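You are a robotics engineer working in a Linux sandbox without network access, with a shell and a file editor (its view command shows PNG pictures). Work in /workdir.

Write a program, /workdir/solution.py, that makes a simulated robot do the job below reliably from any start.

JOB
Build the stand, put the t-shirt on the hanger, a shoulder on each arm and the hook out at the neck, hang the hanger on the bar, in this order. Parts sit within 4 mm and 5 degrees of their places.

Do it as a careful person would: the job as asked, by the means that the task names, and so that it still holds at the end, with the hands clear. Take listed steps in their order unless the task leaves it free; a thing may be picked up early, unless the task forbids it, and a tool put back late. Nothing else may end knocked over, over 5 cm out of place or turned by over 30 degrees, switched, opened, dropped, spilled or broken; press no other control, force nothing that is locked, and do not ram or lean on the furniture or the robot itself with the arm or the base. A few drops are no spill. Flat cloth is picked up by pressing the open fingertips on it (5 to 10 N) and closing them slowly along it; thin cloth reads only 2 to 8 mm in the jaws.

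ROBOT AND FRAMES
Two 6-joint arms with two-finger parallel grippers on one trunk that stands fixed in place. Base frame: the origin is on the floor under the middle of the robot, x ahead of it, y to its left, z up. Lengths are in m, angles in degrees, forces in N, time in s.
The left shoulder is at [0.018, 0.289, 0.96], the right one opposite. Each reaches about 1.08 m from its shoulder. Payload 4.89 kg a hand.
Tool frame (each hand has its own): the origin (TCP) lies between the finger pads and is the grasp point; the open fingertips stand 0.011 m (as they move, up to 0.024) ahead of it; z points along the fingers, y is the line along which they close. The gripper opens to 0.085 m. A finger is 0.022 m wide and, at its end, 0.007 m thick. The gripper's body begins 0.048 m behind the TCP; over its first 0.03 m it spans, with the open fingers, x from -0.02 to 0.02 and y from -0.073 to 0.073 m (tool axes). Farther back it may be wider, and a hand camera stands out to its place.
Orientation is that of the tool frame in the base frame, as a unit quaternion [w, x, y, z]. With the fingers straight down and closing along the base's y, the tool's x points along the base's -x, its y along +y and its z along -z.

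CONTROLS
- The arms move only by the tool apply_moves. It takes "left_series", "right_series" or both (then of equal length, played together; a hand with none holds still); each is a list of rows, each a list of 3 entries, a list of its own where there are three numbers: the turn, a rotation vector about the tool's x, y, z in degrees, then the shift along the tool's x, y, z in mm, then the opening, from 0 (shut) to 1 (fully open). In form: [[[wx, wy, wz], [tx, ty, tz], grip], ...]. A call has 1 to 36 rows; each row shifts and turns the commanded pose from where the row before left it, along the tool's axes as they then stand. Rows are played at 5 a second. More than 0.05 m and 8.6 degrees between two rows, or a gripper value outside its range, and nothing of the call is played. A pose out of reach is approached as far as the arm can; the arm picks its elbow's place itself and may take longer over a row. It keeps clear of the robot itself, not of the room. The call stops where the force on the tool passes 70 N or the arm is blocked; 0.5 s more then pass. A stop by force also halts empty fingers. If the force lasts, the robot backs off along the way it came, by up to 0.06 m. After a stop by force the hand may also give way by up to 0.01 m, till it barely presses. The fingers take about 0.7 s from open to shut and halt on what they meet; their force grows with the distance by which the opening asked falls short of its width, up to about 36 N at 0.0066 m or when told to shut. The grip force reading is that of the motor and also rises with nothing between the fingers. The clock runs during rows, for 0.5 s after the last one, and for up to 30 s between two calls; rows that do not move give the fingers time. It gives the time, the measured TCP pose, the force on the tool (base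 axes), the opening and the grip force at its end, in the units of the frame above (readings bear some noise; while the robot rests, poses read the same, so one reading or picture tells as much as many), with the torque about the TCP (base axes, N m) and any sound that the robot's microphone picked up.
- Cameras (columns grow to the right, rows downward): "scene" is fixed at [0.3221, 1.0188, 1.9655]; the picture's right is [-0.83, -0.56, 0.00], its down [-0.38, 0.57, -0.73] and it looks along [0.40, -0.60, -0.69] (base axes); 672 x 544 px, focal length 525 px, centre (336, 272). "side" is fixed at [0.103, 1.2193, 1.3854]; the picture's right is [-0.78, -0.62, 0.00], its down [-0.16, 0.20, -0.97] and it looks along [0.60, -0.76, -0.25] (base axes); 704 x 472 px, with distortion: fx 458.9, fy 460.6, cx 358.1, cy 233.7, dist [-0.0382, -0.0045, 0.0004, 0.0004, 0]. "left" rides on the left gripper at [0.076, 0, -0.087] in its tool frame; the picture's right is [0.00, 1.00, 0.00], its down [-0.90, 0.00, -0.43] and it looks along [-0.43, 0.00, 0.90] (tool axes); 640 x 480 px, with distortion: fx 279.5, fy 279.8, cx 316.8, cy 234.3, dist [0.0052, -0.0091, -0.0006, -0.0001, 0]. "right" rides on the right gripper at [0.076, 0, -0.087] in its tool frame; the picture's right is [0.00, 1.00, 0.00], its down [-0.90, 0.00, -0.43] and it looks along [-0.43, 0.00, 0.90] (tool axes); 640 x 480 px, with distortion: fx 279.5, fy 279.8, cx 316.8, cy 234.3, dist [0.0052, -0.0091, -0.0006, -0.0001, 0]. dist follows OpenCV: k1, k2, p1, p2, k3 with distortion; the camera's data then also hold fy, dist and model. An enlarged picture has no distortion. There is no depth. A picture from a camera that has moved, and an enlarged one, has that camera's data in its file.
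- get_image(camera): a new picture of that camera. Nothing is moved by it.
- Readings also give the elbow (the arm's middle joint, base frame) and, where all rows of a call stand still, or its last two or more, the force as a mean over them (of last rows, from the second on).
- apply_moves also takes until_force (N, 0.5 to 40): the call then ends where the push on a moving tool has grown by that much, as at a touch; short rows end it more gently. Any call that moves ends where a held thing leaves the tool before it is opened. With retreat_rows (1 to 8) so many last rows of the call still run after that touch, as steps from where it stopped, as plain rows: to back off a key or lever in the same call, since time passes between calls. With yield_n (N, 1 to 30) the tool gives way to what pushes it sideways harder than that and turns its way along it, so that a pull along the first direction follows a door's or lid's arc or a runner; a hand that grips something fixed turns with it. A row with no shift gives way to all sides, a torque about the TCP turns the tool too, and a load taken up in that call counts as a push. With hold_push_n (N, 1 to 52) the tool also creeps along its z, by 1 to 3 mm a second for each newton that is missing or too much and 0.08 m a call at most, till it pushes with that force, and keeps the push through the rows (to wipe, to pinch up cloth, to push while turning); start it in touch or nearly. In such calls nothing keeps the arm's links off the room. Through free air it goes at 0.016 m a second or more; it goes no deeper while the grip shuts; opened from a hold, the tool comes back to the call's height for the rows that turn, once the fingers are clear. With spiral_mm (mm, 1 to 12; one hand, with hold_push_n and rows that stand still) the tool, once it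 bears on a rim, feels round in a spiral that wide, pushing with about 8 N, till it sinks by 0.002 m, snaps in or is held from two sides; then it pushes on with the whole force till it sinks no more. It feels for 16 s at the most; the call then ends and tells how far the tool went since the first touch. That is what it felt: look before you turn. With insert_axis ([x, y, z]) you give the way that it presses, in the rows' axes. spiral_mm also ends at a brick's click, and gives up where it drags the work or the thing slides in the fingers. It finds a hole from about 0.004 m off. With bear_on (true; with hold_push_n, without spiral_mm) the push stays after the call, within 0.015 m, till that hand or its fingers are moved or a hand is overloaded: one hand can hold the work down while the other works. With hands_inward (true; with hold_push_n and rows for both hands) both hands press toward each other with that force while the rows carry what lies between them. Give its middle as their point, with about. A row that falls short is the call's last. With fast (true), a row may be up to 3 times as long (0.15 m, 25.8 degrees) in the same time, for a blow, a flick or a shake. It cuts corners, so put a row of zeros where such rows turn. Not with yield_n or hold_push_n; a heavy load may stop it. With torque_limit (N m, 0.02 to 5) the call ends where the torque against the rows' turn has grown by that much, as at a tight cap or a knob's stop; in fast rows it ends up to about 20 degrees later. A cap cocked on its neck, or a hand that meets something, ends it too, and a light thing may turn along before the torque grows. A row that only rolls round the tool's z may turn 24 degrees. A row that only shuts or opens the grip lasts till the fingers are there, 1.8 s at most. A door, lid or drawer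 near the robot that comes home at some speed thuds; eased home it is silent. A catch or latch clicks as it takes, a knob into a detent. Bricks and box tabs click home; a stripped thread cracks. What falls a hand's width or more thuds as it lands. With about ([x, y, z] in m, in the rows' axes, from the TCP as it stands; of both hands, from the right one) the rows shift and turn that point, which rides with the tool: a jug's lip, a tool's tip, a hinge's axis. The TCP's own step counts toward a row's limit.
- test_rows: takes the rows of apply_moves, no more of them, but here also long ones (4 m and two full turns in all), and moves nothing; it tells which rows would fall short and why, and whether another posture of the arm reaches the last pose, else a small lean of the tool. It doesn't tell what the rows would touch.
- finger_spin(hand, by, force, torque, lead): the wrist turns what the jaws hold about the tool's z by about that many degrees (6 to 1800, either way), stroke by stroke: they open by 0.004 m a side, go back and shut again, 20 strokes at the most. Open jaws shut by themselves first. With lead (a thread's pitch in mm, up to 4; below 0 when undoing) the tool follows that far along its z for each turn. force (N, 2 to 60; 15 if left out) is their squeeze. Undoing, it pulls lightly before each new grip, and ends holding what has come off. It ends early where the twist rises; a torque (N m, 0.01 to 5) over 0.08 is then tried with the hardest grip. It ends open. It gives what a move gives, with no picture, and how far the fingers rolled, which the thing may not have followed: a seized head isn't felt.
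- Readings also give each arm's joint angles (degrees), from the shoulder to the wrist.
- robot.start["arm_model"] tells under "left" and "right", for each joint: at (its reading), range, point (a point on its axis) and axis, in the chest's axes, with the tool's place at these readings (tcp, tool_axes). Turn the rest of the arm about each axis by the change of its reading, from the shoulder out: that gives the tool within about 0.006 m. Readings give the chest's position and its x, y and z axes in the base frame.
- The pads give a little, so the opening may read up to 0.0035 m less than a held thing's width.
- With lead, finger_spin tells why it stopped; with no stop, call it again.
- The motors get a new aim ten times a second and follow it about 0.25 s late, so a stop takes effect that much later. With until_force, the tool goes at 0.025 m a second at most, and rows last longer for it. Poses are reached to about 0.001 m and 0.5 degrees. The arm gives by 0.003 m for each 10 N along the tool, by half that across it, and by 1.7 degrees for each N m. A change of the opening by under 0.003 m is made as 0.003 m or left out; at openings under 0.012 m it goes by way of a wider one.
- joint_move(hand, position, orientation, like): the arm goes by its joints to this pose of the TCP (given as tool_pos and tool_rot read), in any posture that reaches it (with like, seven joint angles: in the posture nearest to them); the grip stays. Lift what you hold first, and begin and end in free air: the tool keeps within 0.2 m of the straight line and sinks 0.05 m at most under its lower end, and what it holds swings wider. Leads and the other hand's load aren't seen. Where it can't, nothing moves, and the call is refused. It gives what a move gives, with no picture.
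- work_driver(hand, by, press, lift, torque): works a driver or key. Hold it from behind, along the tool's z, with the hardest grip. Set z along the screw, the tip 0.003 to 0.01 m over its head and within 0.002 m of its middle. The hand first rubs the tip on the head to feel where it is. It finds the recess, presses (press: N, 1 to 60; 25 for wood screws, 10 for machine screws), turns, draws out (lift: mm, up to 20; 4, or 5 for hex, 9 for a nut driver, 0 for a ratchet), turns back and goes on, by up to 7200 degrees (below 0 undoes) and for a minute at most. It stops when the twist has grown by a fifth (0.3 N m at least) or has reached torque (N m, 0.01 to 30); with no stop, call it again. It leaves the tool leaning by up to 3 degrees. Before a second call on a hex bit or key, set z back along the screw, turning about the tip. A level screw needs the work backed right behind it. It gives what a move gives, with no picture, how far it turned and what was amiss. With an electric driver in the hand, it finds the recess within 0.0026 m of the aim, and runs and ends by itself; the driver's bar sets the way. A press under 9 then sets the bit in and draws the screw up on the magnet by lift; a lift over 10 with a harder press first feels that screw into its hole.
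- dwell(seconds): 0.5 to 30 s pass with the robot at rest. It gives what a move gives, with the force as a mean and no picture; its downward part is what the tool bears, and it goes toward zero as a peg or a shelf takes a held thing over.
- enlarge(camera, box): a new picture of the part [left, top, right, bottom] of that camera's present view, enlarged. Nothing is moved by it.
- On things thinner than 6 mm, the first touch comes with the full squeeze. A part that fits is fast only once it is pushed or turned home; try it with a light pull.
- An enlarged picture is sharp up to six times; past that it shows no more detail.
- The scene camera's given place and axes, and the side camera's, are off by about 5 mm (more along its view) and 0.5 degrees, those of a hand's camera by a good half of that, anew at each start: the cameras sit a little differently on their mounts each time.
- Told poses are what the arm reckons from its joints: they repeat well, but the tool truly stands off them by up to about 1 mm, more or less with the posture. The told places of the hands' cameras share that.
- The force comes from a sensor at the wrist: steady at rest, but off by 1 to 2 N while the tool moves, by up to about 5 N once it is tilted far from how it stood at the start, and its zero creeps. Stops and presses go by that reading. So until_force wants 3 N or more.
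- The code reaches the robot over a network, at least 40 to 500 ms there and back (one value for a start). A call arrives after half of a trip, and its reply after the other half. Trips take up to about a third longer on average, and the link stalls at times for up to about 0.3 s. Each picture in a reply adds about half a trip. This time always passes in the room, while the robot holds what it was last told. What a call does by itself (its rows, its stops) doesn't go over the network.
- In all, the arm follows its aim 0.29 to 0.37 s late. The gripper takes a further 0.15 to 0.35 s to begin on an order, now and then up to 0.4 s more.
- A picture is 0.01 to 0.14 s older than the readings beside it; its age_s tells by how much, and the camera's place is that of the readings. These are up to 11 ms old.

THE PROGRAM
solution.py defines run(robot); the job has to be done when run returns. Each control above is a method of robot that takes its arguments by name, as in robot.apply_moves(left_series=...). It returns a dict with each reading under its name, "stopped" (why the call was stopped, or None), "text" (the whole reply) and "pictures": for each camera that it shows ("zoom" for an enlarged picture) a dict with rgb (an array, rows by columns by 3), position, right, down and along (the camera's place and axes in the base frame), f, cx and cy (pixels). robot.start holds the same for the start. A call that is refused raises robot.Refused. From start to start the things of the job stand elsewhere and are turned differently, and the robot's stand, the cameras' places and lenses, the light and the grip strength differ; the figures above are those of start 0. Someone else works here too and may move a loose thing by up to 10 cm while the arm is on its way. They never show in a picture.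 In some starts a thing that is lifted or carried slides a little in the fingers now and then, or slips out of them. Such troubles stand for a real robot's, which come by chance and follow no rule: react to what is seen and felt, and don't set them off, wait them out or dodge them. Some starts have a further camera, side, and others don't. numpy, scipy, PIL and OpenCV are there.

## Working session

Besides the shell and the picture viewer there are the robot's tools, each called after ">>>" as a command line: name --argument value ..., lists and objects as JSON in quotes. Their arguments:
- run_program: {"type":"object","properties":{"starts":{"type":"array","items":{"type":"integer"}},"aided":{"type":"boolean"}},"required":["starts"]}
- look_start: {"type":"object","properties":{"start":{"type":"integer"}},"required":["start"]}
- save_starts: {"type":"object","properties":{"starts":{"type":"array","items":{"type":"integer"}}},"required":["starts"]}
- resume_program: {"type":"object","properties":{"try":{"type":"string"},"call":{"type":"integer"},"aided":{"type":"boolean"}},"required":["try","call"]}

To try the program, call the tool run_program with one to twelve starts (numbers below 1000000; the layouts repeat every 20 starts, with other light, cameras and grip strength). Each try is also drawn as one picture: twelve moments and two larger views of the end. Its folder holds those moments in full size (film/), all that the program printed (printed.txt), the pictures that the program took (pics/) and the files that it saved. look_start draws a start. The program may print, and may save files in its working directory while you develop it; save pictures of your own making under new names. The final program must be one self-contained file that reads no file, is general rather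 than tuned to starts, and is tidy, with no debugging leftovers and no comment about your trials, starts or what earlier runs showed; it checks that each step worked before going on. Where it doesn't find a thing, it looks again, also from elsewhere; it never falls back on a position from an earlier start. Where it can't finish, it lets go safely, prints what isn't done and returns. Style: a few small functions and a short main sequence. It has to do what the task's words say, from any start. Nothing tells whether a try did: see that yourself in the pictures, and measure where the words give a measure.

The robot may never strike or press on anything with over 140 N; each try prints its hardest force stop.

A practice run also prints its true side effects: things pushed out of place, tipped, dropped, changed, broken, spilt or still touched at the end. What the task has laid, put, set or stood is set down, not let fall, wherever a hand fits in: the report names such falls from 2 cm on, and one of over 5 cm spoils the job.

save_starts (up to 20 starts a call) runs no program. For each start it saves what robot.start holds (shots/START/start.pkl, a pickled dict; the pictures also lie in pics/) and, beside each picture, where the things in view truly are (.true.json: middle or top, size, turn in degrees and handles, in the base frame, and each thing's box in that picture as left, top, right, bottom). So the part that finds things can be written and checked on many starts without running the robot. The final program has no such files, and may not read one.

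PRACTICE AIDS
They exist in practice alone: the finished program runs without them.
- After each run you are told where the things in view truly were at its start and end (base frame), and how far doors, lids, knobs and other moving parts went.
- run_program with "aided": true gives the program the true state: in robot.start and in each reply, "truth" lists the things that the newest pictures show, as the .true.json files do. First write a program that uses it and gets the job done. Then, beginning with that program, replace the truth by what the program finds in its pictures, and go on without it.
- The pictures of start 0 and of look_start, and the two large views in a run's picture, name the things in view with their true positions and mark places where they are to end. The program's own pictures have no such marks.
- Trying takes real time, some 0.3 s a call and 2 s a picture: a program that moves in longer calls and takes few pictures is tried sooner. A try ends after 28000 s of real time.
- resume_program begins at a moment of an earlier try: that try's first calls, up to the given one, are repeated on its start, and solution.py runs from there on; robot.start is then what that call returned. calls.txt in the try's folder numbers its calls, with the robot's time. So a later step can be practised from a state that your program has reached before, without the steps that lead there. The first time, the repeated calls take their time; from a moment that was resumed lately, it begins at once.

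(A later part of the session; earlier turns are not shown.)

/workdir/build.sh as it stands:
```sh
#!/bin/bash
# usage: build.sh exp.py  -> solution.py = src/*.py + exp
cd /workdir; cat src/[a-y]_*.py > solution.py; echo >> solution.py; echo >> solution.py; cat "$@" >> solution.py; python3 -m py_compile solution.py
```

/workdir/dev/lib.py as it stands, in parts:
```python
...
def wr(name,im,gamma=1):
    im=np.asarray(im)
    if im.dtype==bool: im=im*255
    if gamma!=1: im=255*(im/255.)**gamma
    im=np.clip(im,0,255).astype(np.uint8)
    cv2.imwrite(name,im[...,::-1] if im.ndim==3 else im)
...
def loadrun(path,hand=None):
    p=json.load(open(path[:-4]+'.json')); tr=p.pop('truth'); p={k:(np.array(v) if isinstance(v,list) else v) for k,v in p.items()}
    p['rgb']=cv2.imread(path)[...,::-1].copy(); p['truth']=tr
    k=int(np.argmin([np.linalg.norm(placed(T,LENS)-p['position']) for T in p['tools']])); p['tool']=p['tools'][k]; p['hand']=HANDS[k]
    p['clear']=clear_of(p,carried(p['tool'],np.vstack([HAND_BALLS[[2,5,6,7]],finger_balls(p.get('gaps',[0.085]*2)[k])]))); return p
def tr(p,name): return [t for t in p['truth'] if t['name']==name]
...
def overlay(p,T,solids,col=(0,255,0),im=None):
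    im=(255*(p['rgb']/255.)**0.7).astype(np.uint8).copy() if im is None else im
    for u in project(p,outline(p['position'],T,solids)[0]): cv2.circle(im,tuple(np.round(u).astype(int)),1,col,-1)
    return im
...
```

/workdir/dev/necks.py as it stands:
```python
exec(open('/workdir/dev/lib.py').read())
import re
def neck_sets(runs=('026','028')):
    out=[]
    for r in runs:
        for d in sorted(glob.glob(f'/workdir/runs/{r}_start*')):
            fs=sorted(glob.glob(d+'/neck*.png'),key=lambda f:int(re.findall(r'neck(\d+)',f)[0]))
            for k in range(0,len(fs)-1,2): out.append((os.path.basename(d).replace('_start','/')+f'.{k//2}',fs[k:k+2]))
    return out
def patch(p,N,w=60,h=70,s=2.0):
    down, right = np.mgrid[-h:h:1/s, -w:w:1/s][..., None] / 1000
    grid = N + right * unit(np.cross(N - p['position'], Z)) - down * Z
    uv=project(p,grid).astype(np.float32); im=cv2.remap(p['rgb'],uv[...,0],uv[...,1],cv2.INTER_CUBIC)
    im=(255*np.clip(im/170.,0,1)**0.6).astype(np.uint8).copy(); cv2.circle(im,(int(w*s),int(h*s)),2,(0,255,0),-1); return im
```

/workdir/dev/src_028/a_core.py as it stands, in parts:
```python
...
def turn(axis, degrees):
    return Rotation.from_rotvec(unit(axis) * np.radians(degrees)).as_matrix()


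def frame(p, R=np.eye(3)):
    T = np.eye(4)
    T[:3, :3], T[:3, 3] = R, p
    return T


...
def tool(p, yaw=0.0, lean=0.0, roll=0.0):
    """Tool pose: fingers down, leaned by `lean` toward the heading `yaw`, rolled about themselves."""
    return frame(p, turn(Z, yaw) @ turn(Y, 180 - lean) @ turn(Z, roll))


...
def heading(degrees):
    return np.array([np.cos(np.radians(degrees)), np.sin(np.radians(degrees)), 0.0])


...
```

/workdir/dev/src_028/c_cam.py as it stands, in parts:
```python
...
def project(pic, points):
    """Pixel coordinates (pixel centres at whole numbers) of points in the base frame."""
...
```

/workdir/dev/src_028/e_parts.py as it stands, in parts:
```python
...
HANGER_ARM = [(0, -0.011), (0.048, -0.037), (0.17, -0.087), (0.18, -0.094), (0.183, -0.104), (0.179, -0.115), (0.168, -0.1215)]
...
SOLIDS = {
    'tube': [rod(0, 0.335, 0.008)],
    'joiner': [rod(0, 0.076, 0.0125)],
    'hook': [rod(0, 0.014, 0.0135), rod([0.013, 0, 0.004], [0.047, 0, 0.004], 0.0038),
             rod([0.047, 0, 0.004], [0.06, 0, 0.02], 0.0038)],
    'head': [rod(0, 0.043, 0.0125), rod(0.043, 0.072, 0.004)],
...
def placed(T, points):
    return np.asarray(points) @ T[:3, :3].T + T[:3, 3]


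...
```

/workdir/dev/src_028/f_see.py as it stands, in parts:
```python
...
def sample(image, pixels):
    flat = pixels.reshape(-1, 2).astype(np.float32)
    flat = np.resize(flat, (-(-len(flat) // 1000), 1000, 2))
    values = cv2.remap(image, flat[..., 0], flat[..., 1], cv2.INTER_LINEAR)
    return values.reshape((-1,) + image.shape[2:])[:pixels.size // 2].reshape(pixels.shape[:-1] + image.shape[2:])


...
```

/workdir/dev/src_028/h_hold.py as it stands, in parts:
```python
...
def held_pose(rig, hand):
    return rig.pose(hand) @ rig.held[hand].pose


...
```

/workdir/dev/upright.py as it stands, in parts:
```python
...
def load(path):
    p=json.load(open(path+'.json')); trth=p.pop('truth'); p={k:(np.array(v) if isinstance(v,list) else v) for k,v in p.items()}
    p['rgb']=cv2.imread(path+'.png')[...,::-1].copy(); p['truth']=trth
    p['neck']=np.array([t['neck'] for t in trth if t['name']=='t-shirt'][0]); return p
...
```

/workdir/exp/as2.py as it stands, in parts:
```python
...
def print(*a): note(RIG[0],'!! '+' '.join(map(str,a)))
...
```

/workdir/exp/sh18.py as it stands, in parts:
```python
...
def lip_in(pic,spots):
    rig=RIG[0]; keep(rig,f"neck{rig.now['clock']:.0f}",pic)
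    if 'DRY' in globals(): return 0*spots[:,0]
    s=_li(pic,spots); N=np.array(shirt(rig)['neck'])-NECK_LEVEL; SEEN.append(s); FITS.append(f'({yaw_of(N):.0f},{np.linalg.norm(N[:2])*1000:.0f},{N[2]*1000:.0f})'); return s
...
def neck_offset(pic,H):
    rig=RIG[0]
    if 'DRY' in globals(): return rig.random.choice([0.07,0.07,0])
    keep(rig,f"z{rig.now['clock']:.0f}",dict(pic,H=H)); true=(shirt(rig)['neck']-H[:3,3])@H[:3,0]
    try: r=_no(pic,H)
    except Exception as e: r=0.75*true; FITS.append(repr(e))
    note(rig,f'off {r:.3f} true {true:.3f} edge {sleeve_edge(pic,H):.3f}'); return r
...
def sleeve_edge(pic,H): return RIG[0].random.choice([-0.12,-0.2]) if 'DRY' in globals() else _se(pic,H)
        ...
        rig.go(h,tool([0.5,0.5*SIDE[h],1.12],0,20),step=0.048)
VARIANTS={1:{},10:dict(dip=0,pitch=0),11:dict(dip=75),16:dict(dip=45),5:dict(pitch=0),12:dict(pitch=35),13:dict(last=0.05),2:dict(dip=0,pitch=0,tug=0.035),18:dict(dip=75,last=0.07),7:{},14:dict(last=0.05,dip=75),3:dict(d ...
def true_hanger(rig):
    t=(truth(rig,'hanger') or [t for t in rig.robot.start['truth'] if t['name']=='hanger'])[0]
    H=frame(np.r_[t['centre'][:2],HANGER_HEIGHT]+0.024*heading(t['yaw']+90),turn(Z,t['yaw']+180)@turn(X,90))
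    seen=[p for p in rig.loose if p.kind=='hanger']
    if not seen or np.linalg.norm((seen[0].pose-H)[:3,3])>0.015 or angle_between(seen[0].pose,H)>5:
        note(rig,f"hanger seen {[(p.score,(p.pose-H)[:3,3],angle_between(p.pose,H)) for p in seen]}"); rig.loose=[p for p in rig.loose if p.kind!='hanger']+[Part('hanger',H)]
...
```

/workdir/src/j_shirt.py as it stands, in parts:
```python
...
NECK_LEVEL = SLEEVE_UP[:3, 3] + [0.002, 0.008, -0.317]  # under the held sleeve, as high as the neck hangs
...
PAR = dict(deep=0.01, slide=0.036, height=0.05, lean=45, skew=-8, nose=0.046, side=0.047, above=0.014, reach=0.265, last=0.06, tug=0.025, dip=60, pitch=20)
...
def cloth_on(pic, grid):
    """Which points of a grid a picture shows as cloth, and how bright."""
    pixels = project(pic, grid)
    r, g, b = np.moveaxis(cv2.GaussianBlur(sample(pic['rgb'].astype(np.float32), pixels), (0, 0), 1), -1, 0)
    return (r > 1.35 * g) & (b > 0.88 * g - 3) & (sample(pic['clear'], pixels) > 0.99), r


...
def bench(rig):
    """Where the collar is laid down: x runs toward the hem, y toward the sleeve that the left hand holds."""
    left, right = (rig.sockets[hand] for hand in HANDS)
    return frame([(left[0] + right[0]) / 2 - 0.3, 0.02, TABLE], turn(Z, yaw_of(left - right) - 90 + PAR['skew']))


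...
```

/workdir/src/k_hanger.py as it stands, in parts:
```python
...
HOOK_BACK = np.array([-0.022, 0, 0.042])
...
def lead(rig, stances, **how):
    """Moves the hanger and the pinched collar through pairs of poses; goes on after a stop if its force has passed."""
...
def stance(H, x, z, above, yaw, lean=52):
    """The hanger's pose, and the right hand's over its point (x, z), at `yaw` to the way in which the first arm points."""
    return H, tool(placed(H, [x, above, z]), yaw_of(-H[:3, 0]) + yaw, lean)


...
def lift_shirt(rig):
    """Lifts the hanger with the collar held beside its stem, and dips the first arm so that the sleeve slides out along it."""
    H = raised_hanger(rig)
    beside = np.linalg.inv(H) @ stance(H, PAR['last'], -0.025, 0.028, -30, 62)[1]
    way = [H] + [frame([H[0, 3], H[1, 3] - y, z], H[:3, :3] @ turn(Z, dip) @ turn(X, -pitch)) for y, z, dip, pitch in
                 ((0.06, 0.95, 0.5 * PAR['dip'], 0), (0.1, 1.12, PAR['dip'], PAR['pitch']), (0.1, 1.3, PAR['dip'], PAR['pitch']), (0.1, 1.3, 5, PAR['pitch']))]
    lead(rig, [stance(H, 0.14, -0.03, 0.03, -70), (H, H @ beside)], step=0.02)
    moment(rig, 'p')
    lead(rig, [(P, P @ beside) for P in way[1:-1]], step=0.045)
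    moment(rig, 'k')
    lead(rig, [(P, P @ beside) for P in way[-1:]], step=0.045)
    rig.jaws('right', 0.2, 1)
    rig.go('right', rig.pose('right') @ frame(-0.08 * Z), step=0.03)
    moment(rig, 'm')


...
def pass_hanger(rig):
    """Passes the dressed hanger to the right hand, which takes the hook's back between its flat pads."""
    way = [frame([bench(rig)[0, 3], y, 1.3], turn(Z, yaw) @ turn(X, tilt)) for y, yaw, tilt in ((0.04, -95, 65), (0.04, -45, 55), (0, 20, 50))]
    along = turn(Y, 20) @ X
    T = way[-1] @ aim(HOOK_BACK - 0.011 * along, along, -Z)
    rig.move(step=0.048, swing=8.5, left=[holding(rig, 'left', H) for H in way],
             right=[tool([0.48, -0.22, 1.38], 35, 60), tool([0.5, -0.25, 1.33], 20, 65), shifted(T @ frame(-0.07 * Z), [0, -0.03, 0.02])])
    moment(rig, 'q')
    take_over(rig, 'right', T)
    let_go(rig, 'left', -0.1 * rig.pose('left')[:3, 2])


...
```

```bash
cd /workdir && python3 - <<'E'
p='/workdir/src/k_hanger.py'; s=open(p).read()
a=s.index("    beside = np.linalg.inv(H)"); b=s.index("    lead(rig, [stance(H, 0.14")
s=s[:a]+'''    beside = np.linalg.inv(H) @ stance(H, PAR['last'], -0.025, 0.028, -10, 63)[1]
    way = [H] + [frame(p, turn(Z, yaw + 180) @ turn(X, 90) @ turn(Z, dip) @ turn(X, -pitch)) for p, yaw, dip, pitch in
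                 ((H[:3, 3] + [-0.03, -0.07, 0.16], 75, 0.55 * PAR['dip'], 0), ([0.49, 0, 1.1], 85, PAR['dip'], PAR['pitch']),
                  ([0.48, 0.02, 1.26], 88, PAR['dip'], PAR['pitch']), ([0.48, 0.03, 1.26], 88, 8, PAR['pitch']))]
'''+s[b:]
s=s.replace('''    way = [frame([bench(rig)[0, 3], y, 1.3], turn(Z, yaw) @ turn(X, tilt)) for y, yaw, tilt in ((0.04, -95, 65), (0.04, -45, 55), (0, 20, 50))]''',
'''    way = [held_pose(rig, 'left'), frame([0.52, 0.04, 1.3], turn(Z, -40) @ turn(X, 58)), frame([bench(rig)[0, 3], 0, 1.3], turn(Z, 20) @ turn(X, 50))]''')
s=s.replace("tool([0.48, -0.22, 1.38], 35, 60), tool([0.5, -0.25, 1.33], 20, 65)","tool([0.46, -0.22, 1.36], 70, 60), tool([0.48, -0.25, 1.33], 35, 65)")
open(p,'w').write(s)
E
sed -i 's/dip=75/dip=70/g; s/pitch=35/pitch=32/g' exp/sh18.py; ./build.sh exp/dev.py exp/as2.py exp/sh18.py && python3 dev/fake.py 1 10 11 16 5 12 13 2 18 7 14 3
```

```text
1 ok 206.7 calls 93 cpu 1 <c 114> <d 117> haL-0/102r CLOSE 0.009 left 2 33; CLOSE -0.001 left 2 0; <e 157> <g 160> <i 163> CLOSE -0.004 right 2 17; <l 167> CLOSE -0.0 right 2 0; <p 170> CLOSE 0.011 left 1 2; <k 173> CLOSE 0.009 left 1 1; CLOSE 0.013 right 1 0; <m 178> <q 182> haR46/70 <z0 195> <s 201> CLOSE -0.009 right 0 12; <t 204> CLOSE -0.009 right 0 0; CLOSE 0.012 right 0 0; 
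10 ok 205.3 calls 93 cpu 1 <c 114> <d 117> haL-0/104r <e 157> <g 160> <i 163> <l 167> CLOSE 0.013 left 1 9; <p 170> CLOSE 0.012 left 1 1; <k 173> CLOSE 0.013 left 1 0; CLOSE 0.013 right 1 0; <m 176> <q 181> haR46/70 <z0 194> <s 199> CLOSE -0.009 right 0 12; <t 202> CLOSE -0.009 right 0 0; CLOSE 0.012 right 0 0; 
11 ok 210.6 calls 98 cpu 1 <c 119> <d 122> haL1/90r <e 161> <g 164> <i 166> <l 171> CLOSE 0.013 left 1 9; <p 173> CLOSE 0.011 left 1 1; <k 177> CLOSE 0.009 left 1 1; CLOSE 0.013 right 1 0; <m 181> <q 186> haR46/70 <z0 199> <s 204> CLOSE -0.009 right 0 12; <t 208> CLOSE -0.009 right 0 0; CLOSE 0.012 right 0 0; 
16 ok 215.0 calls 98 cpu 1 <c 124> <d 127> haL0/98r <e 166> <g 169> <i 172> <l 176> CLOSE 0.013 left 1 9; <p 179> CLOSE 0.012 left 1 0; <k 182> CLOSE 0.011 left 1 0; CLOSE 0.013 right 1 0; <m 186> <q 190> haR46/70 <z0 204> <s 209> CLOSE -0.009 right 0 12; <t 212> CLOSE -0.009 right 0 0; CLOSE 0.012 right 0 0; 
5 ok 203.9 calls 93 cpu 1 <c 113> <d 116> haL0/96r <e 155> <g 158> <i 161> <l 165> CLOSE 0.013 left 1 9; <p 168> CLOSE 0.012 left 1 0; <k 171> CLOSE 0.011 left 1 0; CLOSE 0.013 right 1 0; <m 175> <q 179> haR46/70 <z0 193> <s 198> CLOSE -0.009 right 0 12; <t 201> CLOSE -0.009 right 0 0; CLOSE 0.012 right 0 0; 
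12 ok 212.0 calls 98 cpu 1 <c 120> <d 123> haL-1/108r <e 163> <g 166> <i 168> <l 173> CLOSE 0.013 left 1 9; <p 175> CLOSE 0.012 left 1 0; <k 179> CLOSE 0.011 left 1 0; CLOSE 0.013 right 1 0; <m 183> <q 187> haR46/70 <z0 201> <s 206> CLOSE -0.009 right 0 12; <t 209> CLOSE -0.009 right 0 0; CLOSE 0.012 right 0 0; 
13 ok 211.0 calls 94 cpu 1 <c 112> <d 115> haL-1/106r <e 162> <g 165> <i 168> <l 172> CLOSE 0.006 left 1 9; <p 175> CLOSE 0.006 left 1 0; <k 178> CLOSE 0.005 left 1 0; CLOSE 0.006 right 1 0; CLOSE 0.011 right 1 0; <m 182> <q 187> haR46/70 <z0 200> <s 205> CLOSE -0.009 right 0 12; <t 208> CLOSE -0.009 right 0 0; CLOSE 0.012 right 0 0; 
2 ok 202.3 calls 93 cpu 1 <c 111> <d 114> haL-2/116r <e 155> <g 158> <i 160> <l 165> CLOSE 0.006 left 1 9; <p 167> CLOSE 0.006 left 1 0; <k 170> CLOSE 0.006 left 1 0; CLOSE 0.006 right 1 0; CLOSE 0.011 right 1 0; <m 174> <q 178> haR46/70 <z0 191> <s 196> CLOSE -0.009 right 0 12; <t 200> CLOSE -0.009 right 0 0; CLOSE 0.012 right 0 0; 
18 ok 210.4 calls 94 cpu 1 <c 111> <d 115> haL1/94r CLOSE 0.013 left 0 1; <e 161> <g 164> <i 166> <l 171> <p 173> <k 177> CLOSE 0.014 left 1 2; <m 181> <q 186> haR46/70 <z0 199> <s 204> CLOSE -0.009 right 0 12; <t 208> CLOSE -0.009 right 0 0; CLOSE 0.012 right 0 0; 
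7 ok 212.0 calls 98 cpu 1 <c 120> <d 123> haL-0/102r <e 163> <g 166> <i 168> <l 173> <p 175> <k 179> CLOSE 0.014 left 1 2; <m 183> <q 188> haR46/70 <z0 201> <s 206> CLOSE -0.009 right 0 12; <t 209> CLOSE -0.009 right 0 0; CLOSE 0.012 right 0 0; 
14 ok 211.8 calls 98 cpu 1 <c 119> <d 122> haL-0/100r <e 162> <g 165> <i 167> <l 172> CLOSE 0.006 left 1 9; <p 175> CLOSE 0.005 left 1 1; <k 178> CLOSE 0.004 left 1 0; CLOSE 0.006 right 1 0; CLOSE 0.011 right 1 0; <m 183> <q 187> haR46/70 <z0 200> <s 206> CLOSE -0.01 right 0 12; <t 209> CLOSE -0.01 right 0 0; CLOSE 0.007 right 0 0; 
3 ok 204.4 calls 90 cpu 2 <c 103> <d 106> haL-0/102r <e 155> <g 158> <i 160> <l 165> CLOSE 0.006 left 1 9; <p 168> CLOSE 0.006 left 1 0; <k 171> CLOSE 0.005 left 1 0; CLOSE 0.006 right 1 0; CLOSE 0.011 right 1 0; <m 175> <q 180> haR46/70 <z0 193> <s 198> CLOSE -0.009 right 0 12; <t 202> CLOSE -0.009 right 0 0; CLOSE 0.012 right 0 0; 
```

```bash
cd /workdir && python3 - <<'E'
s=open('exp/sh18.py').read()
a=s.index('VARIANTS='); b=s.index('def true_hanger')
s=s[:a]+'''VARIANTS={1:{},0:dict(dip=0,pitch=0),4:dict(dip=70),6:dict(dip=45),8:dict(pitch=0),9:dict(pitch=32),13:dict(last=0.053),15:dict(dip=0,pitch=0,tug=0.035),17:dict(dip=70,last=0.07),7:{},14:dict(last=0.053,dip=70),19:dict(dip=45,pitch=32)}
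'''+s[b:]
open('exp/sh18.py','w').write(s)
E
./build.sh exp/dev.py exp/as2.py exp/sh18.py && python3 dev/fake.py 0 4 6 8 9 15 17 19 | sed 's/CLOSE 0.0[01][0-9]* [a-z]* [0-9] [0-9]*; //g'
cat > /tmp/w.py <<'E'
exec(open('/workdir/dev/necks.py').read())
spots = NECK_LEVEL + np.array([radius * heading(yaw) for radius in np.arange(0.03, 0.09, 0.001) for yaw in range(-170, -10)])
for name,fs in neck_sets()[:16]:
    ps=[loadrun(f) for f in fs]; N=np.array(tr(ps[1],'t-shirt')[0]['neck']); sc=np.array([lip_in(p,spots) for p in ps]); k=sc.sum(0).argmax()
    print(name,((spots[k]-N)@turn(Z,50)*1000).round(),sc[:,k].round(2))
p=loadrun('/workdir/runs/028_start116/z0_left.png'); t=tr(p,'hanger')[0]
H=frame([p['tools'][1][0,3],p['tools'][1][1,3],p['tools'][1][2,3]],turn(Z,-5)@turn(Y,4.1))@frame([0.028,0,-0.052]); print(neck_offset(p,H),sleeve_edge(p,H)); wr('/tmp/m1.png',overlay(p,H,SOLIDS['hanger'])[::-1,::-1])
E
python3 /tmp/w.py
```

```text
0 ok 203.3 calls 93 cpu 1 <c 112> <d 115> haL0/96r <e 155> <g 158> <i 160> CLOSE -0.003 right 2 16; <l 165> <p 167> <k 170> <m 174> <q 178> haR46/70 <z0 191> <s 197> CLOSE -0.009 right 0 12; <t 200> CLOSE -0.009 right 0 0; 
4 ok 211.0 calls 94 cpu 1 <c 111> <d 114> haL-1/112r <e 161> <g 164> <i 167> <l 171> <p 174> <k 177> <m 182> <q 186> haR46/70 <z0 199> <s 205> CLOSE -0.009 right 0 12; <t 208> CLOSE -0.009 right 0 0; 
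6 ok 194.6 calls 88 cpu 1 <c 103> <d 106> haL-1/106r <e 145> <g 148> <i 151> <l 155> <p 158> <k 162> <m 165> <q 170> haR46/70 <z0 183> <s 188> CLOSE -0.009 right 0 12; <t 192> CLOSE -0.009 right 0 0; 
8 ok 202.9 calls 93 cpu 1 <c 111> <d 114> haL0/98r <e 154> <g 157> <i 160> <l 164> <p 167> <k 170> <m 174> <q 178> haR46/70 <z0 192> <s 197> CLOSE -0.009 right 0 12; <t 200> CLOSE -0.009 right 0 0; 
9 ok 201.1 calls 93 cpu 1 <c 110> <d 113> haL-0/104r <e 152> <g 155> <i 158> <l 162> <p 165> <k 168> <m 172> <q 177> haR46/70 <z0 190> <s 195> CLOSE -0.009 right 0 12; <t 198> CLOSE -0.009 right 0 0; 
15 ok 202.9 calls 93 cpu 1 <c 113> <d 116> haL1/90r <e 155> <g 158> <i 161> <l 165> <p 168> <k 171> <m 174> <q 179> haR46/70 <z0 192> <s 197> CLOSE -0.009 right 0 12; <t 200> CLOSE -0.009 right 0 0; 
17 ok 222.1 calls 99 cpu 1 <c 123> <d 126> haL0/96r <e 173> <g 176> <i 178> <l 183> <p 185> <k 189> <m 193> <q 198> haR46/70 <z0 211> <s 216> CLOSE -0.009 right 0 12; <t 219> CLOSE -0.009 right 0 0; 
19 ok 204.5 calls 93 cpu 1 <c 113> <d 116> haL-0/102r <e 156> <g 158> <i 161> <l 165> <p 168> <k 172> <m 176> <q 180> haR46/70 <z0 193> <s 198> CLOSE -0.009 right 0 12; <t 202> CLOSE -0.009 right 0 0; 
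026/1.0 [10. -0. -3.] [1.14 0.88]
026/10.0 [ 9. -1. -1.] [0.87 1.22]
026/11.0 [ 8. -1. -2.] [1.1  1.11]
026/12.0 [9. 1. 0.] [0.92 1.21]
026/13.0 [-26. -11.  14.] [0.56 0.32]
026/13.1 [-82. -16.  16.] [0.05 0.18]
026/16.0 [11. -3. -8.] [0.99 1.18]
026/18.0 [ 9. -1.  0.] [1.15 1.22]
026/2.0 [-5.  2.  0.] [0.64 1.19]
026/5.0 [ 4. -1.  1.] [1.09 1.15]
028/101.0 [ 9. -4. -5.] [0.89 0.72]
028/103.0 [5. 1. 1.] [0.83 1.21]
028/105.0 [11. -3. -1.] [0.94 0.9 ]
028/110.0 [ 4. -4.  0.] [1.12 1.16]
028/111.0 [6. 0. 4.] [1.1  1.19]
028/111.1 [-4. 10.  8.] [0.87 1.12]Traceback (most recent call last):
  File "/tmp/w.py", line 7, in <module>
    H=frame([p['tools'][1][0,3],p['tools'][1][1,3],p['tools'][1][2,3]],turn(Z,-5)@turn(Y,4.1))@frame([0.028,0,-0.052]); print(neck_offset(p,H),sleeve_edge(p,H)); wr('/tmp/m1.png',overlay(p,H,SOLIDS['hanger'])[::-1,::-1])
                                                                                                                              ~~~~~~~~~~~^^^^^
  File "/workdir/src/k_hanger.py", line 177, in neck_offset
    raise Failed('the shirt does not sit on both arms of the hanger')
Failed: the shirt does not sit on both arms of the hanger
```

View /tmp/m1.png

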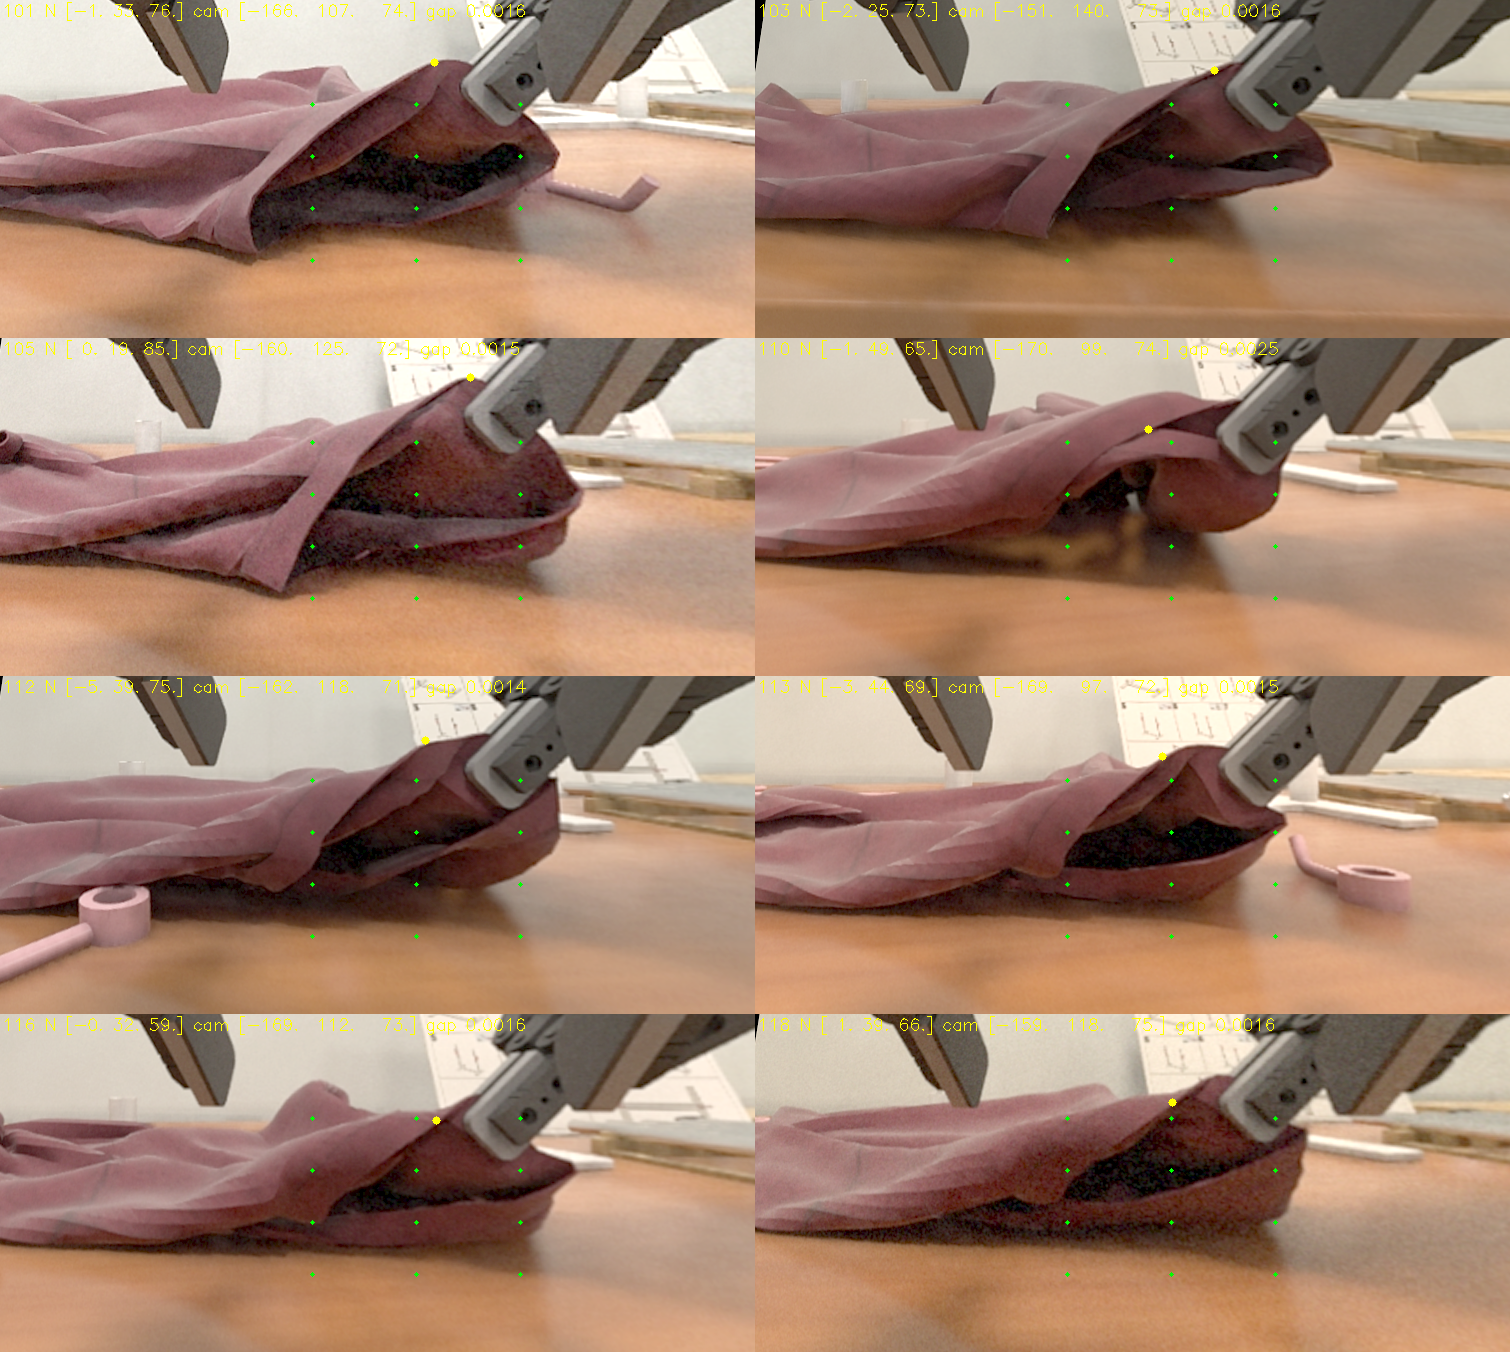

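```bash
cd /workdir && cat > /tmp/w.py <<'E'
exec(open('/workdir/dev/necks.py').read())
p=loadrun('/workdir/runs/028_start116/z0_left.png'); t=tr(p,'hanger')[0]
d=pickle.load(open('/workdir/runs/028_start116/fit004.pkl','rb')); H=d['R']@frame(-HOOK_BACK)
down, along = np.mgrid[-30:30, -100:101] / 500
wire = np.interp(abs(along), *np.transpose(HANGER_ARM[:4])); g=placed(H, np.stack([along, 0 * along, wire - down], -1))
c=cloth_on(p,g)[0]; im=sample(p['rgb'],project(p,g))
a=cv2.resize(overlay(p,H,SOLIDS['hanger'])[::-1,::-1][100:400,100:502],None,fx=2,fy=2)
b=cv2.resize(np.vstack([im,np.dstack([c*255]*3),np.dstack([ndimage.binary_opening(c,np.ones((7,3)))*255]*3)]).astype(np.uint8),None,fx=4,fy=4)
wr('/tmp/m1.png',np.vstack([a,b]))
E
python3 /tmp/w.py
```

```text
(no output)
```

View /tmp/m1.png

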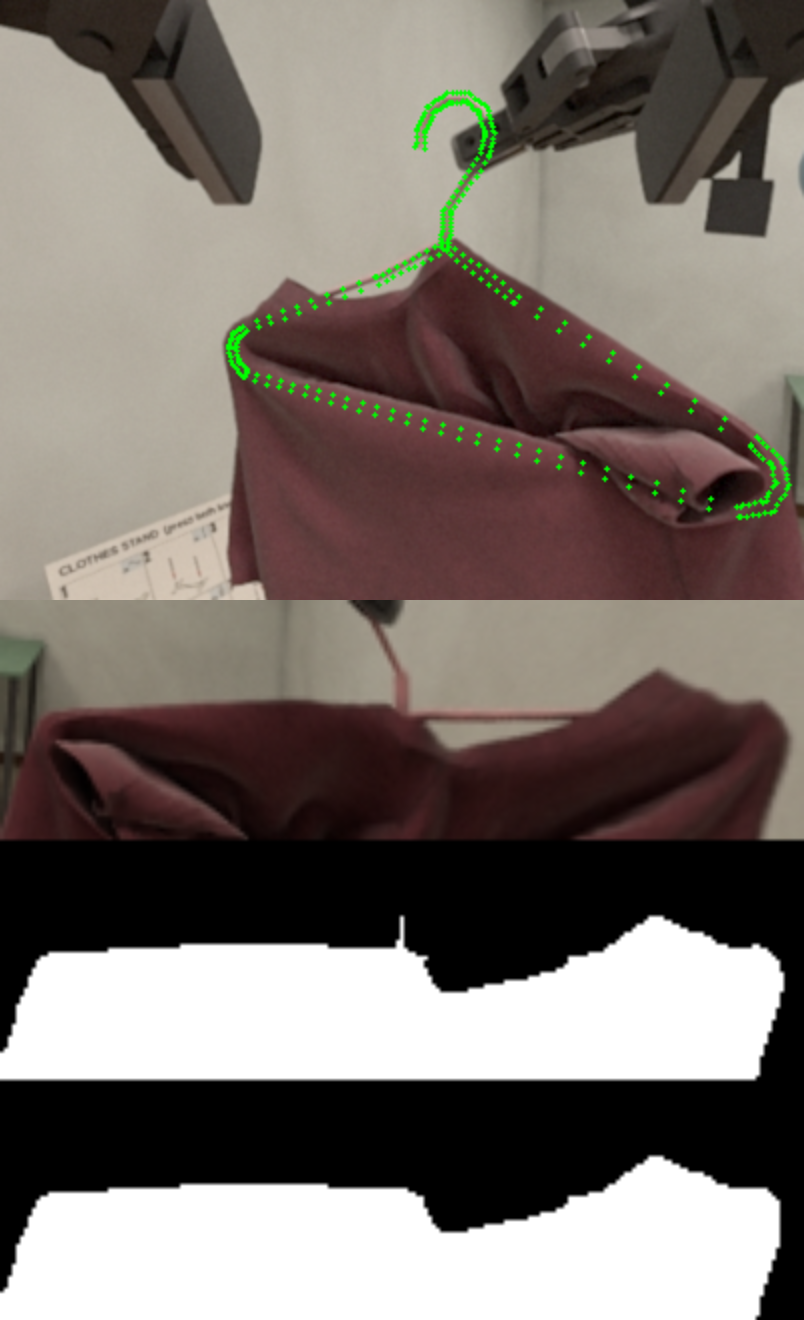

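```bash
cd /workdir && sed -i 's/wire = np.interp(abs(along), \*np.transpose(HANGER_ARM\[:4\]))/wire = np.interp(abs(along), *np.transpose(HANGER_ARM[:4])) - 0.04 * abs(along)/' src/k_hanger.py && ./build.sh exp/dev.py exp/as2.py exp/sh18.py && python3 dev/fake.py 0 | cut -c1-60 && rm -rf dev/src_029 && cp -r src dev/src_029
```

```text
0 ok 203.3 calls 93 cpu 1 <c 112> <d 115> CLOSE 0.008 left 0
```

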